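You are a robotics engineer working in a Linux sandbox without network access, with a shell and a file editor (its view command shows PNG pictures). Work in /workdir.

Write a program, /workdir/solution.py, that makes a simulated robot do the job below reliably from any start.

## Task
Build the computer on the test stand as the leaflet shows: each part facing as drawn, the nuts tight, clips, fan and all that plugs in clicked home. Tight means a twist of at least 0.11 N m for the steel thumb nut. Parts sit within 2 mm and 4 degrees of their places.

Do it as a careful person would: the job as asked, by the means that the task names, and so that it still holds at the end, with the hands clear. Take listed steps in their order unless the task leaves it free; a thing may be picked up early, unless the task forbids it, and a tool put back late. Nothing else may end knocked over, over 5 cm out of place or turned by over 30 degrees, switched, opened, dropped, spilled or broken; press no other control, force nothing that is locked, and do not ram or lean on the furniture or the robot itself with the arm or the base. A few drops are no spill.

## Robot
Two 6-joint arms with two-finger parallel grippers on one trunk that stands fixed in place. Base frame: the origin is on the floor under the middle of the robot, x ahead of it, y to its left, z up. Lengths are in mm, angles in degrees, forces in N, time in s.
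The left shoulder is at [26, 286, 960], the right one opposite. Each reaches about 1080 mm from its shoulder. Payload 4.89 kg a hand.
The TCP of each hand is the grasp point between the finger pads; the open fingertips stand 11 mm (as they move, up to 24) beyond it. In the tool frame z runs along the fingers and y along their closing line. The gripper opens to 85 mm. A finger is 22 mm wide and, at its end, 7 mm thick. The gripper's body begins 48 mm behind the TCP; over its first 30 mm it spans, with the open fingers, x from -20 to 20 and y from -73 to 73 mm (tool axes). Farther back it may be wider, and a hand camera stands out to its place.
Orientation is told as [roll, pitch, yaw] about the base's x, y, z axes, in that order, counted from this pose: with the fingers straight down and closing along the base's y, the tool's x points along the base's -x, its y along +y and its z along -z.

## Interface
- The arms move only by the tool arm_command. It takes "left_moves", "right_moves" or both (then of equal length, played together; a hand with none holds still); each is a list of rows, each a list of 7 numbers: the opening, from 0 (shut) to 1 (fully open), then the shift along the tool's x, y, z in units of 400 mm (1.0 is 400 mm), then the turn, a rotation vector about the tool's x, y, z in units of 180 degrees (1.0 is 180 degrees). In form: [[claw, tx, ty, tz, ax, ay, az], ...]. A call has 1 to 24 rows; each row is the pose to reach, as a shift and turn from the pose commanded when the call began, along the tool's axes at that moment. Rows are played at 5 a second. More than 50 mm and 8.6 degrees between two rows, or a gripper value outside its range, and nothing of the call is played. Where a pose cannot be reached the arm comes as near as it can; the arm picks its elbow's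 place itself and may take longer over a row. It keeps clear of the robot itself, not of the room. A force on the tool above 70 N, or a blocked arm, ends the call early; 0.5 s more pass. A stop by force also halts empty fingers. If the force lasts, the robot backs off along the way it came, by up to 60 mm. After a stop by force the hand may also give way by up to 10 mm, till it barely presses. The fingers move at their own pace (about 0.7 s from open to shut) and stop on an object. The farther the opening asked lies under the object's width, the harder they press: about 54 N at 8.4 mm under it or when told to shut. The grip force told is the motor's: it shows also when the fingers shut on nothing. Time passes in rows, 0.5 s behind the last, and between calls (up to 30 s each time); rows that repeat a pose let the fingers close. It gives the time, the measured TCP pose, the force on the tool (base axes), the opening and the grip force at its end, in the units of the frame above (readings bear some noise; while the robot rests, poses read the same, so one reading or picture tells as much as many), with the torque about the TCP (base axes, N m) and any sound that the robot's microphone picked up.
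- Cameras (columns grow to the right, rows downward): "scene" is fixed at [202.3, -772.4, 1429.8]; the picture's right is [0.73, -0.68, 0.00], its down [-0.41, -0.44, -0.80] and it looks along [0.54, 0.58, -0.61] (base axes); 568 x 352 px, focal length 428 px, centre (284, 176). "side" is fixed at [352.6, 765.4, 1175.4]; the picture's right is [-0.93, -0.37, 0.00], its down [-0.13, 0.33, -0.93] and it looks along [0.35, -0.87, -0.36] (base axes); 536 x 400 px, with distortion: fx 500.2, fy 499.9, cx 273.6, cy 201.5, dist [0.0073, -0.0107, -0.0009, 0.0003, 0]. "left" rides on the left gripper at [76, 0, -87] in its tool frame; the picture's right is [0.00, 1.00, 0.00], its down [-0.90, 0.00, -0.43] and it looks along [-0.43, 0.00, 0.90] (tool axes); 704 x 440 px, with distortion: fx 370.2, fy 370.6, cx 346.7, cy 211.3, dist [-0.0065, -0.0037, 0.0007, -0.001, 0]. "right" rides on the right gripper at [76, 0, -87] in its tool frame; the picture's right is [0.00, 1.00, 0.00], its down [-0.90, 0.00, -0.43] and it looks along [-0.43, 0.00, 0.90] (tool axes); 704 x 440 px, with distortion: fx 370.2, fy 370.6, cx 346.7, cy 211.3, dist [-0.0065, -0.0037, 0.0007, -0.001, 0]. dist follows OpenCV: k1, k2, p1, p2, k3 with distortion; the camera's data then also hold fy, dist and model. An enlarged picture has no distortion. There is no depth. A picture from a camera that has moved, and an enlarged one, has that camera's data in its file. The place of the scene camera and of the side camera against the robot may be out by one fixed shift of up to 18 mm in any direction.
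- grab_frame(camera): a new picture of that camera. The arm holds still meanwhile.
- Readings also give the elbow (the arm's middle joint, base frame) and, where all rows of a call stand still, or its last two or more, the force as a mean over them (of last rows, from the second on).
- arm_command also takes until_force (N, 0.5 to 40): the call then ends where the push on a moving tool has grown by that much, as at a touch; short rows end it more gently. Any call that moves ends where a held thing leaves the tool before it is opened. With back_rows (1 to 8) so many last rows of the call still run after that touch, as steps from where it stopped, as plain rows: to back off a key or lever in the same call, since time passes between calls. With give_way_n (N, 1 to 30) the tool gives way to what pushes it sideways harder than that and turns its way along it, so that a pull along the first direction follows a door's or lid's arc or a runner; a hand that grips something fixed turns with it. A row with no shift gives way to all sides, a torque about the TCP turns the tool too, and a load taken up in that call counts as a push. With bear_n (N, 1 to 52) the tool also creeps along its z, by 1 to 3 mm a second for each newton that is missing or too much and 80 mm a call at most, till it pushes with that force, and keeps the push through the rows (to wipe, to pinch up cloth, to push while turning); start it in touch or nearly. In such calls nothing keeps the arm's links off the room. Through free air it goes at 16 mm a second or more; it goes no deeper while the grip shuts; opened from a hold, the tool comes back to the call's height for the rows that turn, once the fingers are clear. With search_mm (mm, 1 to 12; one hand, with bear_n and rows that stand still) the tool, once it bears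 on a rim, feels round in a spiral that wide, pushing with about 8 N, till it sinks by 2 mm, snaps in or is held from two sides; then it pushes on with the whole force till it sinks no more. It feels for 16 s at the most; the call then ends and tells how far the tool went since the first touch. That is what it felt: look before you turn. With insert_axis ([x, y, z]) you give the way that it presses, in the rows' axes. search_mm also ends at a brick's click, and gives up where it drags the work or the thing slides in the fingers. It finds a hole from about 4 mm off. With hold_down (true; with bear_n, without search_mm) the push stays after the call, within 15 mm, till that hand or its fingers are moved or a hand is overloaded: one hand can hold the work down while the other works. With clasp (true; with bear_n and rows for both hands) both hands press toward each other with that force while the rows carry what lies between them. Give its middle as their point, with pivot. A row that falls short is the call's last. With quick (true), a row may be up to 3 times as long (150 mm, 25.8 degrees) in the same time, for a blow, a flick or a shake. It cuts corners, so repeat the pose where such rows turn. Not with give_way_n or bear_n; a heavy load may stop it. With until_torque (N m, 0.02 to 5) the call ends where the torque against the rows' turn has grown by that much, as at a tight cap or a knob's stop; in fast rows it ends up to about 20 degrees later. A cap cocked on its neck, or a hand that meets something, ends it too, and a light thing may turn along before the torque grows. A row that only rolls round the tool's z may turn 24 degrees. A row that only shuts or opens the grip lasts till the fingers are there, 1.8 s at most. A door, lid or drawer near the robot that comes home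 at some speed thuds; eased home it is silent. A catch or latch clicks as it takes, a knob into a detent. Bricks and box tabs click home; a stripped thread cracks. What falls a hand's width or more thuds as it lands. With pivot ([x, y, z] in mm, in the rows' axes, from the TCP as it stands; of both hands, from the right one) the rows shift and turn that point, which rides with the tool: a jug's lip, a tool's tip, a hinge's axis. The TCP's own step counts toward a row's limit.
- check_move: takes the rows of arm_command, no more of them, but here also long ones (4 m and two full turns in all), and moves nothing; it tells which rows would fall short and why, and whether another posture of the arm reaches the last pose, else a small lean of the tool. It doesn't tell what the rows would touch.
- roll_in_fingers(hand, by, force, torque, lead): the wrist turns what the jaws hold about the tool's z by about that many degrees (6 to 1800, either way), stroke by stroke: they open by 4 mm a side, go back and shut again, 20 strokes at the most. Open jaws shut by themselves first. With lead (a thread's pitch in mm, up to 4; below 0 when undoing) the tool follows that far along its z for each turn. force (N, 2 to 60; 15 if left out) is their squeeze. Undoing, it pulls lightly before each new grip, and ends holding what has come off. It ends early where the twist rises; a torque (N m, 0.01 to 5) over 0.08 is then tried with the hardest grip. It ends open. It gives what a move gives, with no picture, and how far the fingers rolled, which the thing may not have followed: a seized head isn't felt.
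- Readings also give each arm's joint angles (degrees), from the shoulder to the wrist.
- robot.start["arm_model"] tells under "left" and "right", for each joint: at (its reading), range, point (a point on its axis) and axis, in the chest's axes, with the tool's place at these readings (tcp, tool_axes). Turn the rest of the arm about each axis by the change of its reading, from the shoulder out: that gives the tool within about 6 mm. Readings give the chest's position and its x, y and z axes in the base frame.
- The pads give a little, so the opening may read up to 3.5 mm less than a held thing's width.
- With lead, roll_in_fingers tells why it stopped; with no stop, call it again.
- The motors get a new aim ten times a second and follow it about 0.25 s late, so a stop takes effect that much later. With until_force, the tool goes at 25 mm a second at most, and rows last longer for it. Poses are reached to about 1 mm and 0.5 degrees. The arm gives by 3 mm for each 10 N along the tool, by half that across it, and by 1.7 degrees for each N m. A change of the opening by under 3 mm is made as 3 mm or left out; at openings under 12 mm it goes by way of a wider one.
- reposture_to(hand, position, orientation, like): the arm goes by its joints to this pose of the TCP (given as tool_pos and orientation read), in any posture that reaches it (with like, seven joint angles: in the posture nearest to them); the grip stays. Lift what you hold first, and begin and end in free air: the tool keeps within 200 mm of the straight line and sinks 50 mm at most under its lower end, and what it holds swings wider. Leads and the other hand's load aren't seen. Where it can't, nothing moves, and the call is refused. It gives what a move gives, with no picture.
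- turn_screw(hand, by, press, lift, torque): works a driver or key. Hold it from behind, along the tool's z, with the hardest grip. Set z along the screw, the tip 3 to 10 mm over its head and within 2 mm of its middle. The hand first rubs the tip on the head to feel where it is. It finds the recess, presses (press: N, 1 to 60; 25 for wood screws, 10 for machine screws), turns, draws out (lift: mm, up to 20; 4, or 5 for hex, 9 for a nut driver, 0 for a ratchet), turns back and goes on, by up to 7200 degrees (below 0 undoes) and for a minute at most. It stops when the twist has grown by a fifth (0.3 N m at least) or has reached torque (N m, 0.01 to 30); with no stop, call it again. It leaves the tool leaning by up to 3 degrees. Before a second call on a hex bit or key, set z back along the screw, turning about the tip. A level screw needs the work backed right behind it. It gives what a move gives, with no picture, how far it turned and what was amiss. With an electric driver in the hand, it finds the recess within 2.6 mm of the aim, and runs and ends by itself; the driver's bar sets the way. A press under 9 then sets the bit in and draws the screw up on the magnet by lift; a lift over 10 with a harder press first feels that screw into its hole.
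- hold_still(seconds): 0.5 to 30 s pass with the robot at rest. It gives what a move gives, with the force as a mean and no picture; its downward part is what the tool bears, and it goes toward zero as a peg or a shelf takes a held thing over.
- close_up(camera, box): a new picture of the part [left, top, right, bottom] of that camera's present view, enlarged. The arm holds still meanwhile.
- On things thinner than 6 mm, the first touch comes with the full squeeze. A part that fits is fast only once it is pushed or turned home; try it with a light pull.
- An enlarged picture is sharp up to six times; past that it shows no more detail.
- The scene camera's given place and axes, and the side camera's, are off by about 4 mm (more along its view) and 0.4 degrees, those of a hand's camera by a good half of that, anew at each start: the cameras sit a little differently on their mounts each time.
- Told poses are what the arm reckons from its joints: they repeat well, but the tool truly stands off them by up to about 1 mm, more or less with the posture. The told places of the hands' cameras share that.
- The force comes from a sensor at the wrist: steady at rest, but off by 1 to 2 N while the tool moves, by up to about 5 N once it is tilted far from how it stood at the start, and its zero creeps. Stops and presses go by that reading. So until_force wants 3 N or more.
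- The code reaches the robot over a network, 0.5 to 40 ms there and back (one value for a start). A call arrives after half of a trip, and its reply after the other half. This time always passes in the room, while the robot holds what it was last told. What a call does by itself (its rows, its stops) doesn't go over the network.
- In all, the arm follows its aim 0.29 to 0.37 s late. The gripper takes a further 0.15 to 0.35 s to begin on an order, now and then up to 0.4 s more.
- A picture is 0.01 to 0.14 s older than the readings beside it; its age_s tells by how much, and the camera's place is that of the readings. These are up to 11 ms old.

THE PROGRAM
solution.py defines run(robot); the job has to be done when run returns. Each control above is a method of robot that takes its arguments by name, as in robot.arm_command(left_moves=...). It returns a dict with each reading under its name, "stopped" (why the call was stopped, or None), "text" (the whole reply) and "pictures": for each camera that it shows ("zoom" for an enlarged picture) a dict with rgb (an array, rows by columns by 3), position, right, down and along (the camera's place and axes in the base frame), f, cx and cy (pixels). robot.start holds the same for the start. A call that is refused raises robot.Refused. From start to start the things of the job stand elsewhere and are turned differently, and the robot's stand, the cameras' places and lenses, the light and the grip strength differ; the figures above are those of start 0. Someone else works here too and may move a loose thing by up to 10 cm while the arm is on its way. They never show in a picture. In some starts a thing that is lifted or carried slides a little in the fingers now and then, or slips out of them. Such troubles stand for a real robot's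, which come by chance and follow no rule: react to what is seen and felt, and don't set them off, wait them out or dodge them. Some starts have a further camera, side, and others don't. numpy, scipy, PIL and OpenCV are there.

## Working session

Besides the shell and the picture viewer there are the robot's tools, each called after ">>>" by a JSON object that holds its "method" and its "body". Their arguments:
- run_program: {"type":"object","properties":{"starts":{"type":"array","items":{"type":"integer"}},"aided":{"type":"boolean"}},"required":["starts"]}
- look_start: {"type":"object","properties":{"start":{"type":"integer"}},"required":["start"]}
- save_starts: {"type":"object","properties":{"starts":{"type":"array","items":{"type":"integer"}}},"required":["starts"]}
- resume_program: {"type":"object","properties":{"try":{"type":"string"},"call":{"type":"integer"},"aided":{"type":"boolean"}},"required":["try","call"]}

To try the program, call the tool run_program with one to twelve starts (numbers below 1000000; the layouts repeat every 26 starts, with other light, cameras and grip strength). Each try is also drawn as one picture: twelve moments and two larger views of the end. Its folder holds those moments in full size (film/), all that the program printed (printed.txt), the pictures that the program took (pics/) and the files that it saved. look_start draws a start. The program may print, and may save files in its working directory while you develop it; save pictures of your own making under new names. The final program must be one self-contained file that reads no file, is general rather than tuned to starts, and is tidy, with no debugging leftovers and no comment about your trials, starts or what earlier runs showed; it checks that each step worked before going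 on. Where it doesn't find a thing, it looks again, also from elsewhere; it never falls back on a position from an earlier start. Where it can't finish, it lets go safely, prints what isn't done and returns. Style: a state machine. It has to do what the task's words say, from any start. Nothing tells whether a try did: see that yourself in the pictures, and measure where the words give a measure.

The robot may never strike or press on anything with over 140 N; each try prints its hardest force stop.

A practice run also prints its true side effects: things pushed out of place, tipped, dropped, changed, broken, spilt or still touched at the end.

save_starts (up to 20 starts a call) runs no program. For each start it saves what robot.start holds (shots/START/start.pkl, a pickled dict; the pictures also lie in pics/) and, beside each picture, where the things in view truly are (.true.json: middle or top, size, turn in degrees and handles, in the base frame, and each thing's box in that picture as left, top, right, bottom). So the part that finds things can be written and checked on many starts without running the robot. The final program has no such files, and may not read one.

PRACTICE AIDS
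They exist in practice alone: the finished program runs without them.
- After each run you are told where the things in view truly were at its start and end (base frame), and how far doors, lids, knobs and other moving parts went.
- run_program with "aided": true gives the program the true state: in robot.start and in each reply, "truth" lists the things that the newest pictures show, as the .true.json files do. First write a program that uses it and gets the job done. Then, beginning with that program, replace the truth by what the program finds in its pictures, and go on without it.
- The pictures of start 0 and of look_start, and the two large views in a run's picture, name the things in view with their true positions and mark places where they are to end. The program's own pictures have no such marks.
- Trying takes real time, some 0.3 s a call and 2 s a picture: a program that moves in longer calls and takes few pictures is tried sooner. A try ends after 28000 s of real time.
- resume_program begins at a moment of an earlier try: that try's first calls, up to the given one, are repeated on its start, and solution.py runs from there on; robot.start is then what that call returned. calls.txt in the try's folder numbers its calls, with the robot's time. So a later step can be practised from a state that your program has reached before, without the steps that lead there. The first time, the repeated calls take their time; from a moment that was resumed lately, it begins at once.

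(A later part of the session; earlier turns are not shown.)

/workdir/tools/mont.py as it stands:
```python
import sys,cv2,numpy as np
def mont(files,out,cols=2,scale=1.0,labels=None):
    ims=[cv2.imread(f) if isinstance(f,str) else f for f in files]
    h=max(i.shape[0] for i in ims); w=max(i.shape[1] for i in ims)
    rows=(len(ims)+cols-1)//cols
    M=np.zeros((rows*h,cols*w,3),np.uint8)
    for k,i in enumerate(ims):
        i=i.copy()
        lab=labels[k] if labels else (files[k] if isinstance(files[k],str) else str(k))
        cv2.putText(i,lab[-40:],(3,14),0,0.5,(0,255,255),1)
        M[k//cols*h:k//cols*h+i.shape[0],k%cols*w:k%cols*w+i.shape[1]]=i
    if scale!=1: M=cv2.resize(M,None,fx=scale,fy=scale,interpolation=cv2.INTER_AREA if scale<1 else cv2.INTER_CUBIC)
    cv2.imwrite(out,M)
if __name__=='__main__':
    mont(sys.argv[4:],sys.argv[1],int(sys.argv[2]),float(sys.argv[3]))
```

View /workdir/v/a.png

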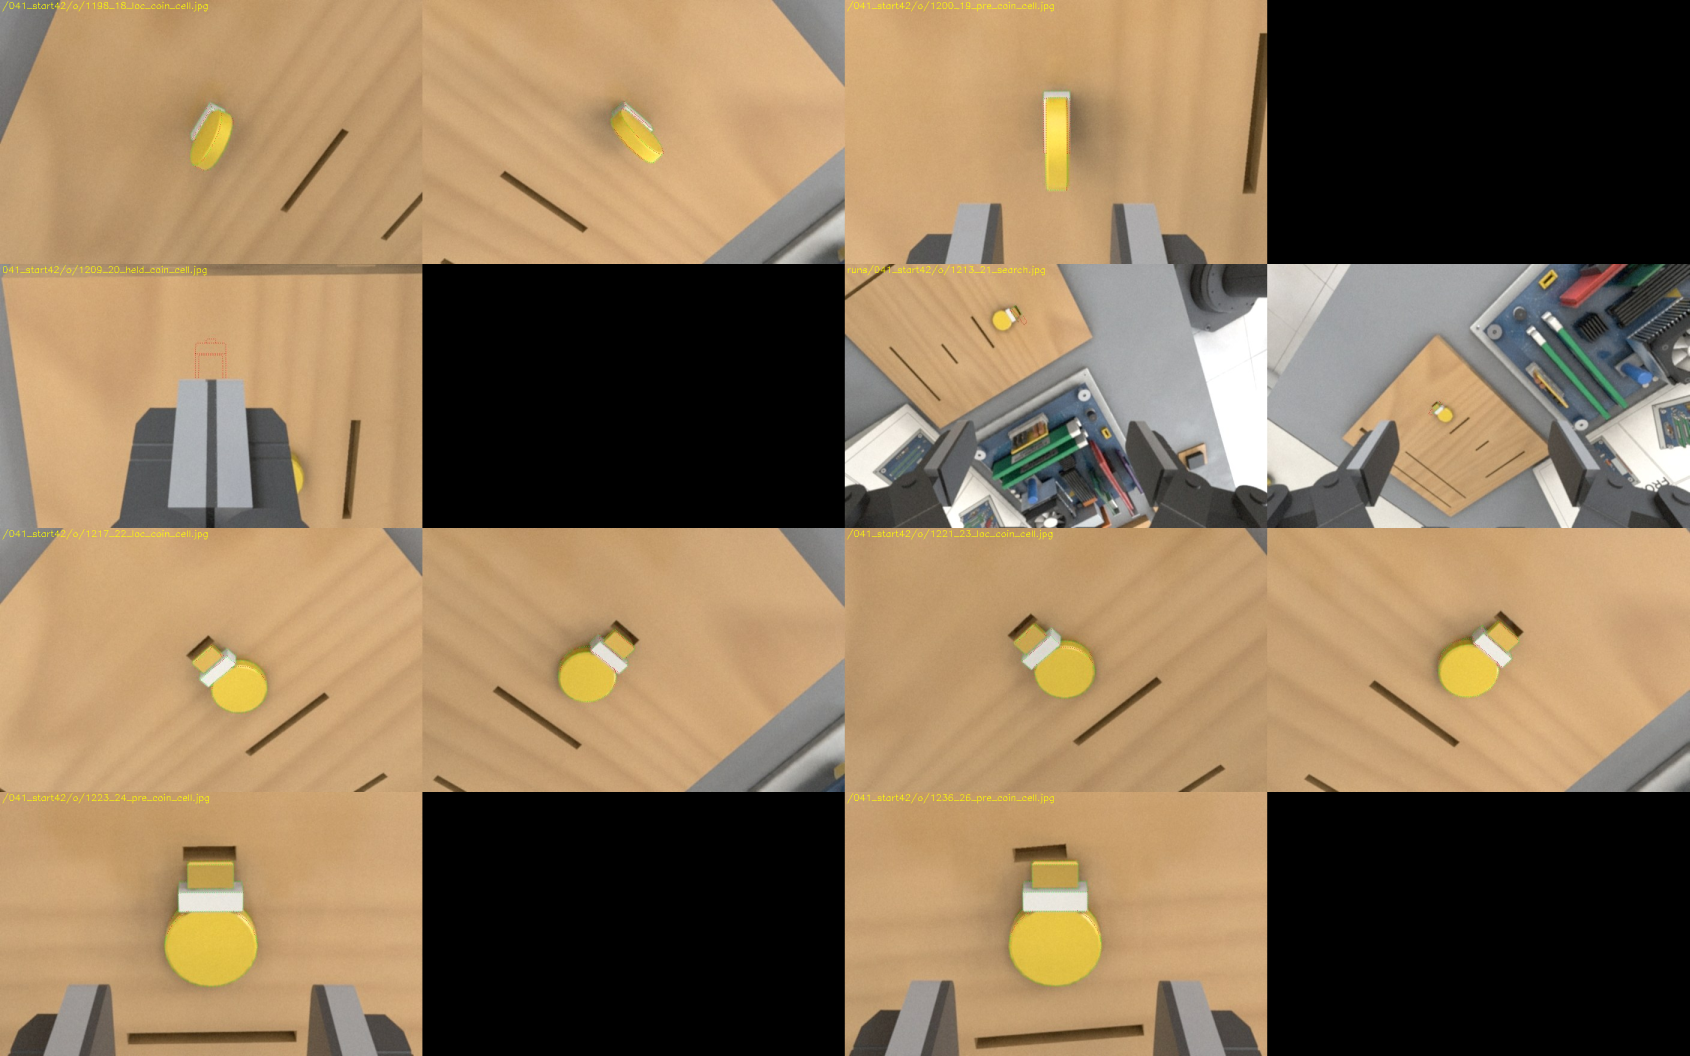

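```bash
cd /workdir; cat src/g_kinds.py src/f_clear.py
```

```text
# ----------------------------------------------------------------------------
# Kinds of things: how they lie, how they can be held, and where they go.
# ----------------------------------------------------------------------------

ROUND = 12
BITES = np.array([2.2, 3.2, 4.5, 5.8, 7.2, 8.6, 10.5, 13.0, 16.0, 20.0, 25.0])
SIDE_STEPS = np.array([-34.0, -26, -19, -13, -8, -5, -2.5, 0, 2.5, 5, 8, 13, 19, 26, 34])


class Grasps:
    """Tool poses in a part's frame, each with the width held, a cost and the number of its group of likes.

    Exact grasps lay the pads flat on two faces, so that the part keeps its pose as they shut.
    """

    def __init__(self, tools, widths, costs, groups, exact=True):
        self.tools, self.widths, self.costs, self.groups, self.exact = tools, widths, costs, groups, exact

    @staticmethod
    def single(tool, width):
        return Grasps(tool[None], vec(width), vec(0), np.zeros(1, int))

    @staticmethod
    def either_way(rows, exact=True):
        """From rows of (tool, width, cost, what makes it like others), with the hand either way round."""
        groups = {}
        rows = [(tool @ spin, width, cost, groups.setdefault((like, flip), len(groups)))
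                for tool, width, cost, like in rows for flip, spin in enumerate(pose(rotation=yaws(2)))]
        return Grasps(*map(np.array, zip(*rows)), exact) if rows else None


def rough_grasps(shape, placed):
    """Pinches across a thing as it lies, with level pads that may stand askew to its sides; or None."""
    points, middle = apply(placed, shape.wire), apply(placed, shape.centre)
    low, high = points[:, 2].min(), points[:, 2].max()
    sides = [heading(axis) for axis in placed[:3, :3].T if abs(axis[2]) < 0.8]
    shifts = [shift for shift in (0, 5, -5, 11, -11, 18, -18, 28, -28, 40, -40) if abs(shift) < 0.8 * shape.radius]
    rows = []
    for side, skew, lean in itertools.product(sides, (0, 8, -8, 16, -16, 24, -24), range(-50, 51, 10)):
        axes = rot(EZ, side + skew + 90) @ rot(EY, lean) @ FINGERS_DOWN
        for shift, height in itertools.product(shifts, {low + 1.2, max(low + 1.2, high - 7), max(low + 1.2, high - 14)}):
            tips = middle * (1, 1, 0) + shift * direction(side + skew + 90) + EZ * (height + 11 * abs(axes[2, 0]))
            local = (points - tips) @ axes
            maybe, surely = (local[(np.abs(local[:, 0]) < half) & (local[:, 2] < depth)] for half, depth in ((12, 0.5), (9, -2)))
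            if len(surely) < 8:
                continue
            ends = surely[:, 1].min(), surely[:, 1].max()
            contacts = np.array([surely[np.abs(surely[:, 1] - end) < 0.8].mean(0) for end in ends])
            width, doubt = np.ptp(maybe[:, 1]), np.ptp(maybe[:, 1]) - np.ptp(ends)
            slant = length((contacts[1] - contacts[0]) * (1, 0, 1)) / max(np.ptp(ends), 1)
            lever = length((tips + axes @ contacts.mean(0) - middle)[:2])
            if 8 < width < 78 and doubt < 5 and slant < 0.45:
                tool = pose(tips + axes @ (0, maybe[:, 1].min() + width / 2, -fingertip_reach(width)), axes)
                cost = 8 + abs(skew) / 6 + doubt + 6 * slant + lever / 8 + 8 / -contacts[:, 2].max()
                rows.append((inverse(placed) @ tool, 2.0 * math.ceil(width / 2), cost, (side, skew, lean)))
    return Grasps.either_way(rows, exact=False)


def nudges(shape, placed):
    """Shut fingertips behind a thing that lies over the origin, ready to push it along x."""
    points = apply(placed, shape.wire)
    rear, height = points[np.abs(points[:, 1]) < 17, 0].min(), points[:, 2].max()
    rows = []
    for tilt, azimuth, roll in itertools.product((0, 12, 24, 34, 44), range(0, 360, 30), range(0, 180, 30)):
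        axes = rot(direction(azimuth), tilt) @ rot(EZ, roll) @ FINGERS_DOWN
        (x_ahead, y_ahead, z_ahead), (x_aside, _, _), (x_up, y_up, z_up) = axes
        overhang = height * max(z_ahead / z_up, 0)
        tips = vec(rear - 2.5 - 11 * abs(x_ahead) - 12 * abs(y_ahead) - overhang, 6 * x_aside * np.clip(3 * x_up, -1, 1),
                   0.5 + 11 * abs(x_up) + 9 * abs(y_up))
        if tilt or not azimuth:
            cost = 8 * (1 - abs(y_ahead)) + 12 * abs(x_up) + overhang / 2
            rows.append((pose(tips - axes[:, 2] * fingertip_reach(0), axes), 0.0, cost, len(rows)))
    return Grasps.either_way(rows, exact=False)


class Grip:
    """Two opposite faces of a part: a box, and the axis along which the fingers close on it.

    spare is a span along z that the fingers leave free for the other hand.
    """

    def __init__(self, axis, xs, ys, zs, cost=0.0, spare=None):
        self.index, self.spans, self.cost = "xyz".index(axis), np.array([xs, ys, zs], float), cost
        self.spare = [(square(40), square(40), spare)] if spare else []
        self.width = float(np.ptp(self.spans[self.index]))

    def _face_points(self):
        marks = [np.linspace(low, high, 1 if k == self.index else max(2, int((high - low) / 1.5) + 1))
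                 for k, (low, high) in enumerate(self.spans)]
        points = np.array(list(itertools.product(*marks)))
        points[:, self.index] = self.spans[self.index].mean()
        return points

    def placements(self, shape, heavy):
        """Ways to lay the pads on the faces, as rows of Grasps without the group's number."""
        closing, middle, points = np.eye(3)[self.index], self.spans.mean(1), self._face_points()
        for angle in range(0, 360, 10):
            axes = frame_zy(rot(closing, angle) @ np.roll(closing, 1), closing)
            across, _, along = ((points - middle) @ axes).T
            for side in SIDE_STEPS:
                under = np.abs(across - side) < 9.5
                if not under.any():
                    continue
                tips = along[under].min() + BITES
                touch = under & (along < tips[:, None] - 0.3)
                share = touch / touch.sum(1, keepdims=True)
                contacts = share @ points
                spread = np.sqrt(np.maximum(share @ length(points) ** 2 - length(contacts) ** 2, 0.1))
                lever = length((contacts - shape.centre) * (1 - closing))
                costs = (self.cost + 12 / BITES + 10 / spread + ((share @ across - side) / 5) ** 2
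                         + lever / (8 if heavy else 25) + 0.1 * np.maximum(tips - along[under].max() - 7, 0))
                for k in np.flatnonzero((costs < 14) & (tips < along[under].max() + 12)):
                    place = middle + axes @ (side, 0, tips[k] - fingertip_reach(self.width))
                    yield pose(place, axes), costs[k], (angle, round(side / 9))

    def room(self, shape, tools):
        """Whether the hand at each tool pose touches the part nowhere but on the two faces."""
        spans = finger_spans(self.width + 5, self.width + 0.7) + body_spans(self.width + 0.7)[:3]
        return Boxes.at(spans, tools).gaps(Boxes.at(list(shape.hull) + self.spare, np.eye(4)), 0.1) > 0


class Kind:
    """What is known of a kind of thing.

    turns is its symmetry about z; ups are the sides that usually lie up, and other_ups those that may after a fall;
    cell is the grain, in mm, at which it is searched; faint makes up for edges that hardly show;
    entry is how deep it goes into its seat, and drop how far short of that the fingers may let it go.
    """

    def __init__(self, name, shape, grips=(), count=1, turns=1, ups=(EZ,), other_ups=(), cell=2, faint=1.0,
                 entry=6.0, clicks=True, drop=0.0):
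        self.name, self.shape, self.grips, self.count, self.turns = name, shape, grips, count, turns
        self.ups, self.other_ups, self.cell, self.faint = ups, other_ups, cell, faint
        self.entry, self.clicks, self.drop = entry, clicks, drop
        self.symmetries = pose(rotation=yaws(turns))

    def grasps(self):
        rows = []
        for number, grip in enumerate(self.grips):
            found = list(grip.placements(self.shape, heavy=self.shape.radius > 100))
            fitting = itertools.compress(found, grip.room(self.shape, np.array([tool for tool, _, _ in found])))
            rows += [(tool, grip.width, cost, (number, like)) for tool, cost, like in fitting]
        return Grasps.either_way(rows)

    def side_up(self, placed):
        """The direction, in its own frame, that is up once the thing has settled from a pose."""
        if self.turns == ROUND and abs(placed[2, 2]) < 0.7:
            return unit(placed[2, :3] * (1, 1, 0))
        return max(self.ups + self.other_ups + (-EZ,) * (self.turns == ROUND), key=lambda side: placed[2, :3] @ side)

    def likelihood(self, placed):
        """Less than 1 for a side up that is rare."""
        if self is NUT:
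            return 1.0 if abs(placed[2, 2]) > 0.6 else 0.6
        return 1.0 if self.turns == ROUND or max(placed[2, :3] @ up for up in self.ups) > 0.64 else 0.8

    def equals(self, placed):
        """All poses that mean the same; a round thing is first rolled so that its y axis is level."""
        if self.turns == ROUND and abs(placed[2, 2]) < 0.97:
            placed = pose(placed[:3, 3], frame_zy(placed[:3, 2], np.cross(EZ, placed[:3, 2])))
        return placed @ self.symmetries


def card_kind(name, shape, plug, thickness_grips):
    ends, top = (shape.low[0], shape.high[0]), shape.high[2] - 0.2
    grips = thickness_grips + [Grip("z", square(plug), square(2), (0, top), 1.5)]
    if ends[1] - ends[0] < 78:
        grips.append(Grip("x", ends, square(2), (6.1, top), 0.5))
    return Kind(name, shape, grips, ups=(EY, EZ), other_ups=(-EY,))


BOARD = Kind("mainboard", board_shape(), [Grip(axis, about(25, 22.1), about(-13, 22), (3, 17.2)) for axis in "xy"],
             cell=4, entry=10.1, clicks=False)
NUT = Kind("thumb nut", nut_shape(), [Grip("y", square(3), square(16), (0, 10)), Grip("z", square(12), square(12), (0, 10), 4)],
           count=4, turns=ROUND, other_ups=(EX,), cell=1, entry=7.7, clicks=False, drop=3.5)
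PROCESSOR = Kind("processor", processor_shape(), [Grip("x", square(37.5), square(33), (0, 2.4)),
                                                  Grip("y", square(33), square(37.5), (0, 2.4)),
                                                  Grip("x", square(33.1), square(33), (1.7, 4.6), 3),
                                                  Grip("y", square(33), square(33.1), (1.7, 4.6), 3)],
                 other_ups=(-EZ,), faint=1.7, entry=3.5, clicks=False, drop=1.5)
STICK = Kind("storage stick", stick_shape(), [Grip("y", square(80), square(22.1), (0, 9.7)),
                                              Grip("x", square(80), square(22.1), (0, 6.9), 4)],
             other_ups=(-EZ, EY, -EY), entry=3.6)
COOLER = Kind("cooler", cooler_shape(), [Grip("y", square(58), square(58.1), (3, 32)),
                                         Grip("x", square(58.1), square(58), (6.7, 32), 0.5)],
              turns=2, other_ups=(-EZ, EY), entry=16.0, clicks=False)
CLIP = Kind("cooler clip", clip_shape(), [Grip("y", square(1), square(13), (0, 33)), Grip("z", square(8), square(8), (0, 34), 3)],
            count=2, turns=ROUND, ups=(EX,), other_ups=(EZ, -EZ), entry=12.9)
FAN = Kind("fan", fan_shape(), [Grip("y", square(50), square(50.1), (0, 15))], turns=4, other_ups=(-EZ, EX), entry=4.1)
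MEMORY = Kind("memory module", memory_shape(), [Grip("x", square(6.35), square(133), (5.9, 31)),
                                                Grip("z", square(2), square(133), (0, 31), 3)],
              count=2, other_ups=(EX, -EX), faint=1.5, entry=15.5)
POWER = Kind("power module", power_shape(), [Grip("y", (-4, 2), square(52.2), (6.1, 38)),
                                             Grip("x", (-3.1, 4.95), square(44), (15, 35)),
                                             Grip("z", (-3.1, -1.1), square(50), (0, 38), 2)],
             ups=(EX,), other_ups=(-EX, EZ))
NETWORK = card_kind("network card", network_shape(), 26, [Grip("y", (-33, 35), square(2), (33.6, 43.5)),
                                                          Grip("y", (-14, 35), (-2.6, 1), (10, 43.5), 1.5)])
GRAPHICS = card_kind("graphics card", graphics_shape(), 80, [Grip("y", (-55, 56), (-5.1, 1), (10, 53.2)),
                                                             Grip("y", (-13, 29), (-12, 1), (10, 51.6))])
DIAGNOSTIC = card_kind("diagnostic card", diagnostic_shape(), 40, [Grip("y", (-33, -1), square(2), (10, 39.5)),
                                                                   Grip("y", (0, 26), (-5, 1), (17.7, 35.4))])
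BEEPER = Kind("beeper", beeper_shape(), [Grip("y", square(1), square(12.5), (6.1, 17.4)),
                                         Grip("y", square(1), square(12.5), (6.1, 8.7), -4, spare=(10.5, 18)),
                                         Grip("y", square(1), square(12.5), (12.7, 17.4), -3, spare=(0, 12.7)),
                                         Grip("z", square(4), square(4), (0, 17.4), 3)],
              turns=ROUND, ups=(EX,), other_ups=(EZ, -EZ), cell=1)
CELL = Kind("coin cell", cell_shape(), [Grip("y", square(16), square(4.4), (11, 29)),
                                        Grip("x", square(20.8), square(4), (16, 23.4), 2)],
            other_ups=(EY, -EY), cell=1, faint=1.2)

STAND = Kind("test stand", stand_shape(), cell=4)
RACK = Kind("rack", rack_shape(), cell=4)
BLOCK = Kind("block", block_shape(), cell=4)
REST = Kind("board rest", rest_shape(), turns=2, cell=4)
PEDESTAL = Kind("pedestal", pedestal_shape(), turns=4)
LEAFLET = Kind("leaflet", leaflet_shape())

FIXTURES = [RACK, BLOCK, REST]
PARTS = [BOARD, GRAPHICS, NETWORK, DIAGNOSTIC, COOLER, FAN, MEMORY, POWER, STICK, PROCESSOR, CLIP, CELL, BEEPER, NUT]
LEAFLET_BY_STAND = pose((-5, 122, 0), rot(EX, 59.6))

# The leaflet's steps, each with its seat: the mainboard's in the stand's frame, all others in the board's.
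STEPS = [(kind, pose((*place, height))) for kind, places, height in (
    (BOARD, [(0, 0)], 18 + BOARD_THICKNESS), (NUT, BOARD_HOLES, 0.0), (PROCESSOR, [PROCESSOR_AT], 3.9), (STICK, [STICK_AT], 1.8),
    (COOLER, [PROCESSOR_AT], 8.95), (CLIP, STUDS_AT, 15.05), (FAN, [PROCESSOR_AT], 41.0), (MEMORY, MEMORY_AT, 0.6),
    (POWER, [POWER_AT], 0.6), (NETWORK, [NETWORK_AT], 0.6), (GRAPHICS, [GRAPHICS_AT], 0.6), (DIAGNOSTIC, [DIAGNOSTIC_AT], 0.6),
    (BEEPER, [BEEPER_AT], 0.6), (CELL, [CELL_AT], 0.8)) for place in places]


# ----------------------------------------------------------------------------
# Keeping clear: oriented boxes and the gaps between them.
# ----------------------------------------------------------------------------

class Boxes:
    """Oriented boxes; tags tell what each belongs to."""

    def __init__(self, centres, axes, halves, tags):
        self.centres, self.axes, self.halves, self.tags = centres, axes, halves, tags
        self.extents = np.einsum("nij,nj->ni", np.abs(axes), halves)

    @staticmethod
    def at(spans, poses, tag=None):
        """Boxes given as x, y and z spans, at each of the poses; tagged with the pose's number by default."""
        spans, poses = np.asarray(spans, float), np.reshape(poses, (-1, 4, 4))
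        centres = np.einsum("pij,nj->pni", poses[:, :3, :3], spans.mean(2)) + poses[:, None, :3, 3]
        tags = np.repeat(np.arange(len(poses)) if tag is None else [tag] * len(poses), len(spans))
        return Boxes(centres.reshape(-1, 3), np.repeat(poses[:, :3, :3], len(spans), 0),
                     np.tile(np.abs(spans[:, :, 1] - spans[:, :, 0]) / 2, (len(poses), 1)), tags)

    @staticmethod
    def joined(groups):
        return Boxes(*(np.concatenate([getattr(g, name) for g in groups]) for name in ("centres", "axes", "halves", "tags")))

    def near_pairs(self, other, within):
        """The pairs that may be nearer than within: own indices, the other's, and their gaps (below 0 in overlap)."""
        low, high = self.centres - self.extents - within, self.centres + self.extents + within
        other_low, other_high = other.centres - other.extents, other.centres + other.extents
        around = np.flatnonzero(np.all((other_high > low.min(0)) & (other_low < high.max(0)), axis=1))
        near = np.ones((len(low), len(around)), bool)
        for k in range(3):
            near &= (other_high[around, k] > low[:, k, None]) & (other_low[around, k] < high[:, k, None])
        i, j = np.nonzero(near)
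        j = around[j]
        turn = self.axes[i].transpose(0, 2, 1) @ other.axes[j]
        shift = np.einsum("pki,pk->pi", self.axes[i], other.centres[j] - self.centres[i])
        a, b, size = self.halves[i], other.halves[j], np.abs(turn)
        on_own = np.abs(shift) - a - np.einsum("pij,pj->pi", size, b)
        on_other = np.abs(np.einsum("pij,pi->pj", turn, shift)) - b - np.einsum("pij,pi->pj", size, a)
        one, two = [1, 2, 0], [2, 0, 1]
        on_edges = (np.abs(shift[:, two, None] * turn[:, one] - shift[:, one, None] * turn[:, two])
                    - a[:, one, None] * size[:, two] - a[:, two, None] * size[:, one]
                    - b[:, None, one] * size[:, :, two] - b[:, None, two] * size[:, :, one])
        sine = np.sqrt(np.maximum(1 - turn ** 2, 0))
        on_edges = np.where(sine > 0.02, on_edges / np.maximum(sine, 0.02), -1e9).reshape(-1, 9)
        return i, j, np.hstack([on_own, on_other, on_edges]).max(1)

    def gaps(self, other, within):
        """For each of the own tags 0, 1, ... the smallest gap to the other boxes, or within if that is less."""
        smallest = np.full(self.tags.max() + 1, float(within))
        i, _, gap = self.near_pairs(other, within)
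        np.minimum.at(smallest, self.tags[i], gap)
        return smallest


def finger_spans(opening, squeezed=None):
    """Boxes round the fingers in the tool's frame; with squeezed, round all they sweep on shutting that far."""
    inner = (opening if squeezed is None else squeezed) / 2
    face, tip = opening / 2, fingertip_reach(2 * inner)
    spans = []
    for sign in (-1, 1):
        spans += [((-11, 11), (sign * inner, sign * (face + 7)), (tip - 39, tip)),
                  ((-7.5, 7.5), (sign * (inner + 6), sign * (face + 13.2)), (tip - 41, tip - 6.3))]
    return spans


def body_spans(opening):
    """Boxes round the rest of the hand: knuckles, palm, housing, sensor box, camera, its stalk, and the wrist."""
    tip, knuckle, link = fingertip_reach(opening), 47 + 0.36 * opening, 66 + 0.13 * opening
    spans = [((-16, 16), (sign * opening / 2, sign * knuckle), (tip - 58, tip - 39)) for sign in (-1, 1)]
    return spans + [((-21, 21), (-link, link), (-96, tip - 58)), ((-38, 38), (-42, 42), (-165, -96)),
                    ((-57, -30), (-20, 20), (-122, -82)), ((60, 102), (-16, 16), (-117, -82)),
                    ((37, 70), (-8, 8), (-128, -100)), ((-41, 41), (-41, 41), (-295, -165))]


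def link_boxes(kinematics, postures):
    """Boxes round upper arm, forearm and the two wrist links, tagged by posture."""
    elbow, first, second, third, inward = kinematics.chain(postures)[1]
    starts = np.concatenate([kinematics.base + 138 * inward, elbow, first, second])
    ends = np.concatenate([elbow + 138 * inward, first, second, third])
    radii = np.repeat([65.0, 52.0, 46.0, 46.0], len(postures))
    return Boxes((starts + ends) / 2, frame_zy(ends - starts, np.concatenate([inward, inward, third - second, inward])),
                 np.column_stack([radii, radii, length(ends - starts) / 2 + radii + 8]), np.tile(np.arange(len(postures)), 4))
```

```bash
cd /workdir; tools/lg 041_start50 1060 1280 170 | grep -v "register\|CHOOSE\|LOCATE"; ls runs/041_start50/o | tail -32 | tr '\n' ' '
```

```text
[1063]   relocate coin cell False 0.45 [236.9 -90.1   2.9][ -6.6  -1.2 -99.3] moved [0. 0. 0.] err 
[1063] SEARCH  step 18 t=2485 cpu=117 
[1067]   discovered [('coin cell', 0.33, [289, -72, 20])] missing []
[1071]   relocate coin cell True 0.50 [281.6 -74.6   7.5][   1.1  -27.3 -168.6] moved [-0.8  1.   1.2] err 
[1075]   relocate coin cell True 0.54 [281.3 -74.7   7.4][   1.1  -28.7 -168.3] moved [-0.   0.  -0.2] err 
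[1075]   way_to_seat r13/t9/w4 in part [ 7.3  0.  47.3][180.  20.   0.] 0.4s
[1075] PICK coin cell step 18 t=2510 cpu=124 
[1077]   pregrasp [-0.9 -1.2 -0.3] open 18.4
[1080]   feel {'until_force': 6} False [-0.4  0.1  0.1] F [1.2 0.8 1.7]
[1081]   grips True 5.2 4.4
[1082]   grips True 4.9 4.4
[1082] INSERT coin cell step 18 t=2528 cpu=124 r6/t20/w4 in part [ 7.3  0.  47.3][180.  20.   0.]
[1090]   held 2 0.15 change in tool [-1.1  0.9  1.1] [-2.3 -4.   0.3]
[1090] >> insert: the coin cell is not in the hand as it should be
[1091] INSERT coin cell step 18 t=2550 cpu=125 r6/t20/w4 in part [ 7.3  0.  47.3][180.  20.   0.]
[1098]   held 2 0.17 change in tool [-0.4  0.9  1.2] [-2.1 -2.1  0.6]
[1098] >> insert: the coin cell is not in the hand as it should be
[1099] INSERT coin cell step 18 t=2567 cpu=126 r6/t20/w4 in part [ 7.3  0.  47.3][180.  20.   0.]
[1106]   held 2 0.17 change in tool [0.2 0.7 1. ] [-1.6 -0.8  0.4]
[1106] >> insert: the coin cell is not in the hand as it should be
[1107] INSERT coin cell step 18 t=2584 cpu=127 r6/t20/w4 in part [ 7.3  0.  47.3][180.  20.   0.]
[1114]   held 2 0.17 change in tool [0.1 0.6 1.1] [-1.4 -1.3  0.3]
[1114] >> insert: the coin cell is not in the hand as it should be
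[1115] PUT_DOWN coin cell step 18 t=2600 cpu=128 r19/t20/w4 in part [ 7.3  0.  47.3][180.  20.   0.]
[1117]   feel {'until_force': 4.0} True [ 0.3 -0.6  5.2] F [ 0.  -0.5  2.7]
[1124]   relocate coin cell False 0.54 [  -2.  -151.1   -1.8][   0.1   -0.1 -119.9] moved [0. 0. 0.] err 
[1124] SEARCH  step 18 t=2619 cpu=131 
[1128]   discovered [] missing ['coin cell']
[1128] SEARCH  step 18 t=2630 cpu=133 
[1166]   discovered [('coin cell', 0.24, [352, -84, 17])] missing []
[1170]   relocate coin cell False 0.24 [352.5 -85.5   2.5][  1.2  -7.4 -83. ] moved [0. 0. 0.] err 
[1170] SEARCH  step 18 t=2702 cpu=142 
[1174]   discovered [('coin cell', 0.33, [351, -96, 17])] missing []
[1178]   relocate coin cell True 0.28 [ 351.8 -108.6   -0.5][  0.9  -1.3 -89.3] moved [-11.8  -0.3  -2.6] err 
[1182]   relocate coin cell True 0.28 [ 347.9 -109.4   -0.9][ -6.4  -3.6 -87.7] moved [-0.2  2.1 -0.6] err 
[1182]   way_to_seat r12/t7/w4 in part [-0.   0.  47.4][180.   0.   0.] 0.1s
[1182] PICK coin cell step 18 t=2728 cpu=148 
[1184] >> pick: the coin cell is no longer where it was
[1190]   relocate coin cell True 0.28 [ 348.1 -107.1   -0.9][ 5.3 -2.7 88.9] moved [ 0.6 -0.   0. ] err 
[1190]   way_to_seat r13/t6/w4 in part [-0.   0.  47.4][180.   0.   0.] 0.1s
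[1190] PICK coin cell step 18 t=2744 cpu=150 
[1193]   pregrasp [ 2.  -0.3 -0.7] open 18.4
[1195]   feel {'until_force': 6} False [-0.2 -0.2 -0. ] F [1.5 0.9 1.4]
[1196]   grips True 0.0 4.4
[1197]   grips True 0.0 4.4
[1197] INSERT coin cell step 18 t=2763 cpu=151 r5/t0/w4 in part [-0.   0.  47.4][180.   0.   0.]
[1203]   held 2 0.03 change in tool [  1.    0.6 -10.3] [-0.4  4.1  1.1]
[1203] >> insert: the coin cell is not in the hand as it should be
[1205]   held 1 0.02 change in tool [2.4 0.5 0.6] [-0.3  5.3  0.1]
[1205] SEARCH  step 18 t=2786 cpu=152 
[1209]   discovered [] missing ['coin cell']
[1209] SEARCH  step 18 t=2793 cpu=155 
[1248]   discovered [('coin cell', 0.22, [0, -151, 8])] missing []
[1252]   relocate coin cell True 0.83 [  -9.3 -162.6    6.9][ 4.9 76.6 65. ] moved [1.3 2.2 2.7] err 
[1256]   relocate coin cell True 0.82 [  -9.6 -162.3    6.2][  -5.4  -76.4 -115. ] moved [ 0.2  0.2 -0.7] err 
[1256]   way_to_seat l38/t4/w4 in part [30.1  0.  20.2][-180.   80.    0.] 0.4s
[1256] PICK coin cell step 18 t=2879 cpu=164 
[1260]   pregrasp [ 0.1  0.3 -0.2] open 18.4
[1262]   feel {'until_force': 6} False [ 0.3 -0.   0.4] F [-0.2 -1.5  0.9]
[1263]   grips True 5.2 4.4
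[1264]   grips True 5.2 4.4
[1264]   way_over r29/t52/w4 in part [-3.5  0.  52.9][180.  20. 180.] 0.2s
[1264] PASS_OVER coin cell step 18 t=2900 cpu=165 
[1268]   held 2 0.61 change in tool [ 0.1 -0.5  0.2] [ 3.3 -0.7  2.1]
[1268]   pregrasp [-0.1  1.4  0.2] open 18.4
[1272]   feel {'until_force': 6} False [ 0.1 -0.9 -0.4] F [ 0.9 -0.2  0.3]
[1273]   grips True 4.3 4.4
[1274] STOP stopped in row 2 (right hand): the held thing left the tool; the commanded pose is now the measured one
[1274] >> pass_over: the left arm was stopped: stopped in row 2 (right hand): the held thing left the tool; the commanded pose is now the measured one
[1275] TXT heard: thud, thud, thud, thud
[1278]   held 1 0.03 change in tool [-4.4 -0.2  2. ] [  0.5 -13.6  -0.9]
[1278] SEARCH  step 18 t=2927 cpu=166 
1038_10_pre_beeper.jpg 1053_11_held_beeper.jpg 1059_12_seat_beeper.jpg 1063_13_loc_coin_cell.jpg 1067_14_search.jpg 1071_15_loc_coin_cell.jpg 1075_16_loc_coin_cell.jpg 1077_17_pre_coin_cell.jpg 1090_18_held_coin_cell.jpg 1098_19_held_coin_cell.jpg 1106_20_held_coin_cell.jpg 1114_21_held_coin_cell.jpg 1124_22_loc_coin_cell.jpg 1128_23_search.jpg 1170_24_loc_coin_cell.jpg 1174_25_search.jpg 1178_26_loc_coin_cell.jpg 1182_27_loc_coin_cell.jpg 1190_28_loc_coin_cell.jpg 1193_29_pre_coin_cell.jpg 1203_30_held_coin_cell.jpg 1205_31_held_coin_cell.jpg 1209_32_search.jpg 1252_33_loc_coin_cell.jpg 1256_34_loc_coin_cell.jpg 1260_35_pre_coin_cell.jpg 1268_36_held_coin_cell.jpg 1268_37_pre_coin_cell.jpg 1278_38_held_coin_cell.jpg 1284_39_search.jpg 1325_40_loc_coin_cell.jpg 1329_41_search.jpg 
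```

```bash
cd /workdir; python tools/mont.py v/a.png 2 0.62 runs/041_start50/o/{1063,1071,1077,1090,1124,1178,1252,1268_36}_*; grep -n "def cell_shape" -A16 src/d_models.py; sed -n 1,40p src/d_models.py
```

```text
175:def cell_shape():
176-    return Shape([box(square(10), square(2), (0, 5.7), GOLD), box(square(14.1), square(6.1), (5.7, 10.3), WHITE),
177-                  cylinder("y", square(4.4), (0, 19.7), 20.8, YELLOW, sides=32)])
178-
179-
180-def beeper_shape():
181-    return Shape([cylinder("z", (0, 1), (0, 0), 2.7, GOLD, 5, sides=16), cylinder("z", (1, 6.1), (0, 0), 5, GOLD, sides=16),
182-                  cylinder("z", (6.1, 17.4), (0, 0), 12.5, BLACK)])
183-
184-
185-def rack_shape():
186-    slots = (((-43, 89), (81, 3)), ((-43, 39), (27, 3)), ((-43, -9), (41, 3)), ((76, -84), (8, 51)))
187-    return Shape([box(square(230), square(240), (0, 13.5), WOOD)]
188-                 + [slab(centre, size, decal(13.5), WOOD_SHADE) for centre, size in slots])
189-
190-
191-def block_shape():


# ----------------------------------------------------------------------------
# The parts.  Each part's axes are the board's once it is fitted; its origin is the middle of what plugs in.
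# Colours are given for a picture that is balanced so that the bench top is mid grey.
# ----------------------------------------------------------------------------

BENCH = (128, 128, 128)
BLACK = (58, 58, 58)
HOLE = (35, 35, 35)
WHITE = (205, 203, 200)
PLATE = (180, 181, 178)
STEEL = (155, 155, 155)
ALUMINIUM = (175, 180, 184)
BRASS = (155, 130, 75)
GOLD = (175, 142, 60)
YELLOW = (210, 180, 56)
ORANGE = (205, 118, 56)
COPPER = (160, 100, 68)
WOOD = (175, 140, 95)
WOOD_SHADE = (95, 68, 45)
BOARD_BLUE = (68, 88, 114)
CLIP_BLUE = (61, 105, 175)
SLOT_RED = (185, 68, 63)
SLOT_GREEN = (72, 144, 86)
SLOT_PURPLE = (117, 80, 160)
CARD_RED = (135, 65, 62)
CARD_GREEN = (55, 100, 65)
CARD_PURPLE = (95, 68, 128)
CARD_GOLD = (140, 115, 48)
MEMORY_GREEN = (48, 122, 78)
CHIP_GREEN = (52, 80, 64)
PAD_GREY = (110, 110, 112)
FINGER_GREY = (55, 55, 57)

BOARD_THICKNESS = 2.4
BOARD_HOLES = list(itertools.product((-103.0, 103.0), (-83.0, 83.0)))
PROCESSOR_AT = (-22, 48)
STUDS_AT = [(-68, 48), (24, 48)]
STICK_AT = (-40, -2)
```

View /workdir/v/a.png

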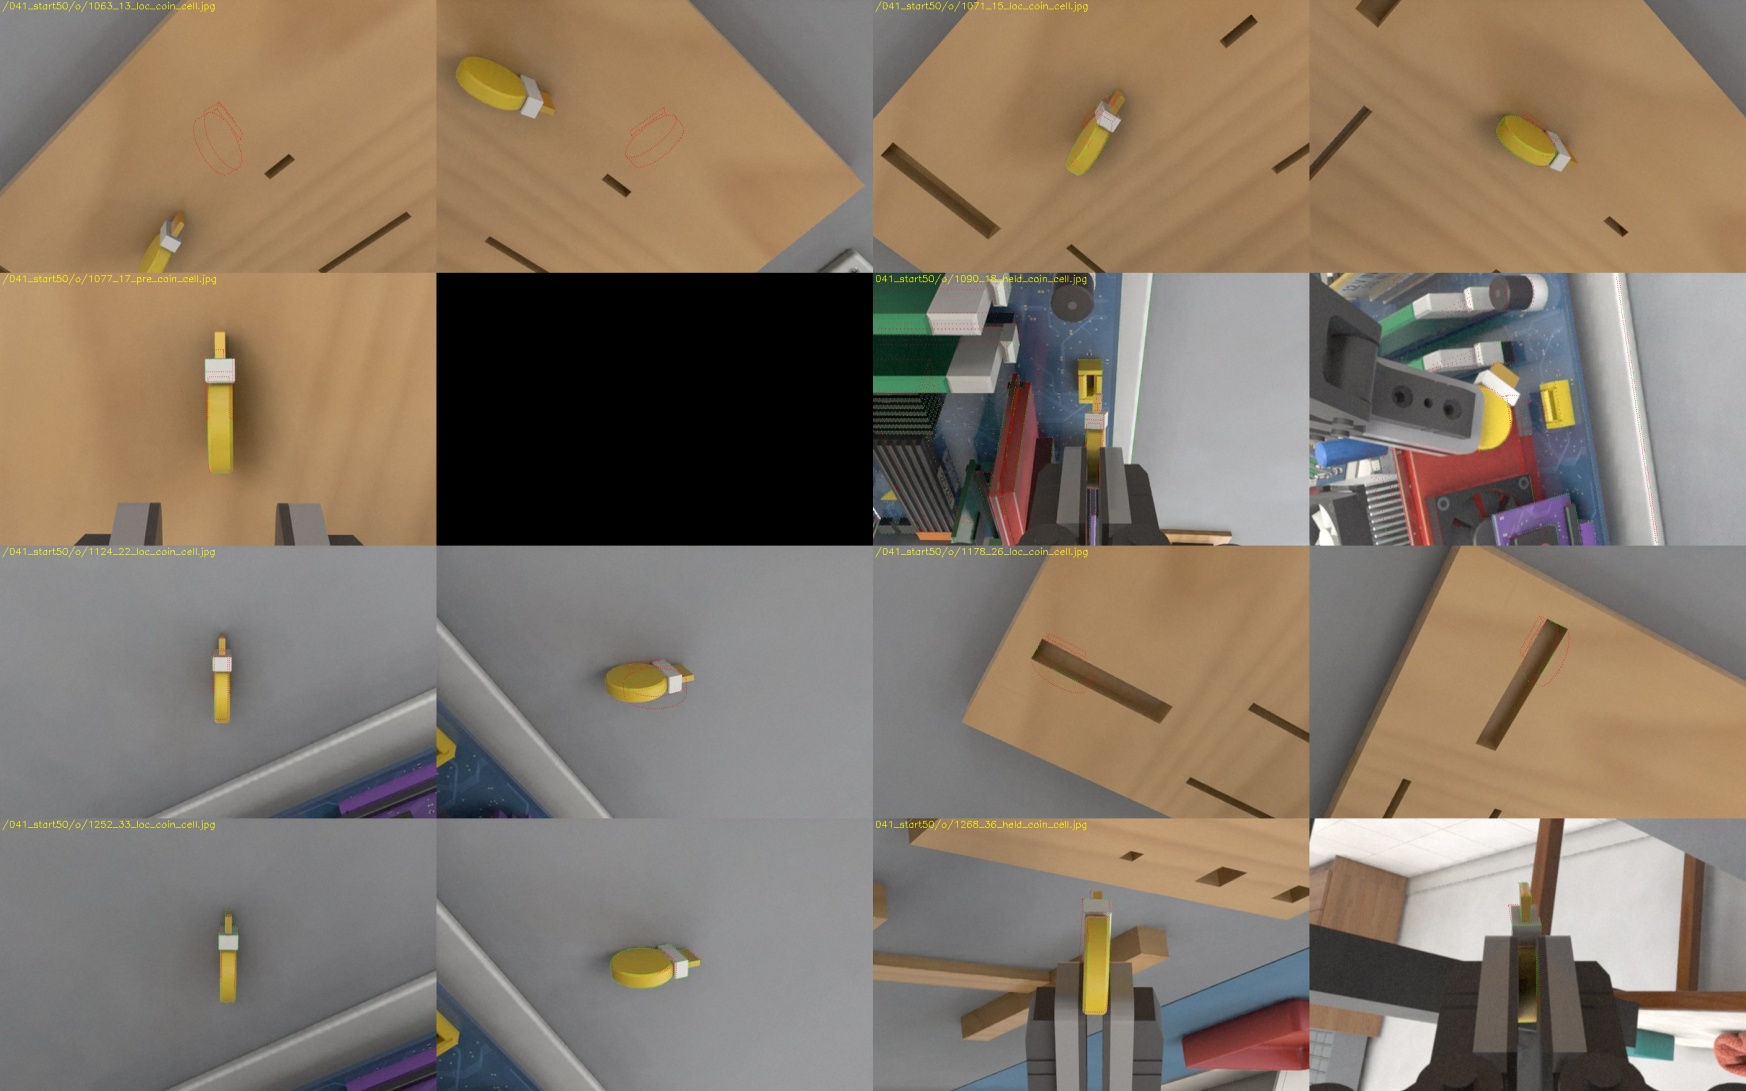

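```bash
cd /workdir; tools/lg 041_start55 800 1300 170 | grep -v "register\|CHOOSE\|LOCATE\|    at\|   seek" | head -120
```

```text
[801]   feel {'until_force': 6} False [0.2 0.  0.1] F [0.5 0.1 0.1]
[802]   grips True 32.8 33.1
[803]   grips True 32.8 33.1
[803] INSERT processor step 5 t=1995 cpu=88 r3/t10/w33 in part [ 0.   0.9 26.9][180.  10. -90.]
[808]   held 2 1.03 change in tool [-1.3 -0.4  0.1] [ 1.2 -0.5  0.2]
[810]   feel {'until_force': 4.0} True [ 0.2 -0.2  4.3] F [ 0.1 -0.5  0. ]
[813] CHECK processor step 5 t=2020 cpu=89 
[814]   seat error [0.3 0.2 1.5]
[814] >> processor fitted
[818]   relocate storage stick True 0.64 [ 245.7 -184.8    0.2][   2.3    0.4 -178.8] moved [-0.7 -0.2  0.9] err 
[818]   relocate power module True 0.74 [ 245.4 -193.7   14.6][-178.6  -73.3  -88.1] moved [-0.3  0.3  1. ] err 
[822]   relocate power module True 0.76 [ 245.4 -193.7   14.5][-178.8  -73.   -88. ] moved [ 0.   0.  -0.2] err 
[822]   way_aside r5/t3/w52 in part [14.4  0.  13.8][  0. -70.   0.] 0.8s
[822] PICK power module step 6 t=2036 cpu=91 
[824]   pregrasp [-0.8  0.2  0.2] open 66.2
[826]   feel {'until_force': 6} False [ 1.1 -0.  -0.5] F [-0.1  0.   0.2]
[827]   grips True 51.9 52.2
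[828]   grips True 51.9 52.2
[828] PUT_DOWN power module step 6 t=2049 cpu=92 r26/t20/w52 in part [14.4  0.  13.8][  0. -70.   0.]
[830]   feel {'until_force': 4.0} True [ 0.7 -0.7  8.5] F [ 0.5 -0.6 -0.3]
[837]   relocate storage stick True 0.64 [ 245.8 -184.3    0.3][  -1.5    0.4 -178.9] moved [ 0.2 -0.1  0.1] err 
[837]   way_to_seat r10/t11/w22 in part [ 4.3  0.  29.2][180.  10.   0.] 0.5s
[837] PICK storage stick step 6 t=2071 cpu=93 
[839]   pregrasp [ 0.8 -0.1 -0.7] open 36.1
[841]   feel {'until_force': 6} False [-0.2  0.1 -0.2] F [0.1 0.  0. ]
[842]   grips True 22.0 22.1
[843]   grips True 22.0 22.1
[843] INSERT storage stick step 6 t=2086 cpu=93 r3/t10/w22 in part [ 4.3  0.  29.2][180.  10.   0.]
[849]   held 2 0.70 change in tool [ 0.1 -0.1 -0.9] [ 0.6  0.3 -0.1]
[853]   feel {'until_force': 4.0} True [-0.5  0.1  5.5] F [0.6 0.  0.9]
[856] TXT heard: snap
[859] CHECK storage stick step 6 t=2123 cpu=94 
[860]   seat error [ 0.4 -0.8  0.6]
[860] >> storage stick fitted
[864]   relocate cooler True 0.82 [ -14.3 -171.7   -0.5][ -0.2  -0.3 177.9] moved [-0.2  1.2 -3.1] err 
[864]   way_to_seat r8/t10/w58 in part [-1.8  0.  27.8][180. -10.   0.] 0.8s
[864] PICK cooler step 7 t=2131 cpu=95 
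[866]   pregrasp [-0.2 -0.7  0.3] open 72.1
[868]   feel {'until_force': 6} False [ 0.4 -0.1 -0.3] F [ 0.  -0.4 -0.3]
[869]   grips True 58.0 58.1
[870]   grips True 58.0 58.1
[870] INSERT cooler step 7 t=2144 cpu=96 r3/t10/w58 in part [-1.8  0.  27.8][180. -10.   0.]
[878]   held 2 0.70 change in tool [-0.3  0.1 -0.4] [ 0.   0.2 -0.1]
[880]   feel {'until_force': 4.0} True [ 0.1 -0.  19.1] F [ 0.3  0.  -2.4]
[886] CHECK cooler step 7 t=2181 cpu=96 
[887]   seat error [ 0.5 -0.7  0.4]
[887] >> cooler fitted
[893]   relocate cooler clip True 0.99 [-165.8  -51.2    5.7][ 90.1 -86.4 159.1] moved [ 0.6 -0.2 -0.9] err 
[893]   way_to_seat r29/t0/w13 in part [-20.3   0.   -2.5][180. -90.   0.] 2.2s
[893] PICK cooler clip step 8 t=2196 cpu=99 
[898]   pregrasp [ 1.2 -0.4  0.5] open 20.0
[902]   feel {'until_force': 6} False [ 0.1  0.4 -0. ] F [ 0.2 -0.4 -0.1]
[903]   grips True 12.5 13.0
[904]   grips True 12.5 13.0
[904]   way_over l14/t61/w13 in part [10.8 -0.  45.2][180.  30.   0.] 0.2s
[904] PASS_OVER cooler clip step 8 t=2226 cpu=100 
[910]   held 2 0.79 change in tool [-1.  -0.1  0.5] [ 0.7  0.8 -0.7]
[910]   pregrasp [ 0.3 -0.2  0.8] open 27.0
[912]   feel {'until_force': 6} False [ 0.2 -0.1  0. ] F [-0.2  0.7 -6. ]
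[913]   grips True 12.8 13.0
[915]   grips True 12.8 13.0
[915] INSERT cooler clip step 8 t=2253 cpu=100 l4/t30/w13 in part [10.8 -0.  45.2][180.  30.   0.]
[921]   held 2 0.71 change in tool [ 0.2 -0.4  0.7] [ 1.   0.5 -0.1]
[923]   feel {'until_force': 4.0} True [-0.1  0.4  5.3] F [ 0.3  0.8 -1.8]
[926] TXT heard: snap
[929] CHECK cooler clip step 8 t=2288 cpu=100 
[930]   seat error [0.3 0.1 0.5]
[930] >> cooler clip fitted
[934]   relocate cooler clip False 0.92 [-399.3 -188.     6.2][  1.8 -89.6 -30.5] moved [0. 0. 0.] err 
[934] SEARCH  step 9 t=2295 cpu=101 
[938]   discovered [('cooler clip', 0.37, [-515, -244, 38])] missing []
[942]   relocate cooler clip False 0.37 [-509.8 -245.8   21.8][ 17.7  -6.  -86.1] moved [0. 0. 0.] err 
[942] SEARCH  step 9 t=2310 cpu=104 
[946]   discovered [('cooler clip', 0.42, [-466, -239, 3])] missing []
[950]   relocate cooler clip False 0.42 [-466.2 -221.7    3.4][153.1 -87.  -62.9] moved [0. 0. 0.] err 
[950] SEARCH  step 9 t=2324 cpu=106 
[954]   discovered [('cooler clip', 0.3, [-460, -100, 21])] missing []
[958]   relocate cooler clip False 0.30 [-460.9  -83.    23.3][-159.5  -80.8 -107.7] moved [0. 0. 0.] err 
[958] SEARCH  step 9 t=2339 cpu=109 
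[962]   discovered [('cooler clip', 0.33, [-456, 36, 32])] missing []
[966]   relocate cooler clip False 0.33 [-459.9   32.7   16.2][-15.1  -9.  -83.3] moved [0. 0. 0.] err 
[966] SEARCH  step 9 t=2357 cpu=112 
[970]   discovered [('cooler clip', 0.36, [-454, 172, 36])] missing []
[975]   relocate cooler clip False 0.36 [-458.5  173.9   20.1][-16.    5.1 -94.4] moved [0. 0. 0.] err 
[975] SEARCH  step 9 t=2375 cpu=115 
[980]   discovered [('cooler clip', 0.24, [-469, 296, 12])] missing []
[985]   relocate cooler clip False 0.24 [-468.6  279.5   15. ][151.  -79.1 122.1] moved [0. 0. 0.] err 
[985] SEARCH  step 9 t=2398 cpu=118 
[990]   discovered [('cooler clip', 0.29, [-466, 286, 7])] missing []
[995]   relocate cooler clip False 0.29 [-465.8  302.6    6.4][-52.3 -88.2 142.4] moved [0. 0. 0.] err 
[995] SEARCH  step 9 t=2423 cpu=120 
[1000]   discovered [('cooler clip', 0.25, [-465, 233, 4])] missing []
[1004]   relocate cooler clip False 0.25 [-465.2  216.2    4.3][-92.6 -88.7   2.7] moved [0. 0. 0.] err 
[1004] SEARCH  step 9 t=2448 cpu=123 
[1009]   discovered [] missing ['cooler clip']
[1009] SEARCH  step 9 t=2463 cpu=124 
[1047]   discovered [('cooler clip', 0.47, [-463, -238, 3])] missing []
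[1052]   relocate cooler clip False 0.47 [-463.  -221.3    3. ][-123.   -88.4 -147.8] moved [0. 0. 0.] err 
[1052] SEARCH  step 9 t=2535 cpu=128 
[1056]   discovered [('cooler clip', 0.33, [-473, -249, 11])] missing []
[1060]   relocate cooler clip False 0.33 [-455.6 -249.    10.3][ 61.6 -84.3 -61.9] moved [0. 0. 0.] err 
[1060] SEARCH  step 9 t=2550 cpu=131 
[1064]   discovered [('cooler clip', 0.4, [-465, -238, 4])] missing []
[1068]   relocate cooler clip False 0.40 [-465.4 -255.3    3.2][-38.9 -85.7 -50.7] moved [0. 0. 0.] err 
[1068] SEARCH  step 9 t=2568 cpu=134 
[1072]   discovered [('cooler clip', 0.32, [-458, -101, 25])] missing []
[1076]   relocate cooler clip False 0.32 [-461.8 -104.4    8.9][-14.6 -11.6 -85.4] moved [0. 0. 0.] err 
[1076] SEARCH  step 9 t=2586 cpu=137 
[1080]   discovered [('cooler clip', 0.34, [-456, 32, 32])] missing []
[1084]   relocate cooler clip False 0.34 [-460.    35.    15.5][-15.1   7.9 -93.4] moved [0. 0. 0.] err 
[1084] SEARCH  step 9 t=2603 cpu=140 
[1088]   discovered [('cooler clip', 0.44, [-457, 174, 25])] missing []
[1093]   relocate cooler clip False 0.44 [-461.7  174.4    8.3][16.2 -2.4 87.4] moved [0. 0. 0.] err 
[1093] SEARCH  step 9 t=2621 cpu=142 
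[1098]   discovered [('cooler clip', 0.25, [-470, 296, 11])] missing []
[1103]   relocate cooler clip False 0.25 [-470.1  279.5   11.5][176.9 -87.7  93. ] moved [0. 0. 0.] err 
[1103] SEARCH  step 9 t=2643 cpu=146 
[1108]   discovered [('cooler clip', 0.3, [-466, 164, 8])] missing []
[1112]   relocate cooler clip False 0.30 [-465.8  147.5    7.9][-108.1  -85.2   18.1] moved [0. 0. 0.] err 
[1112] SEARCH  step 9 t=2667 cpu=148 
```

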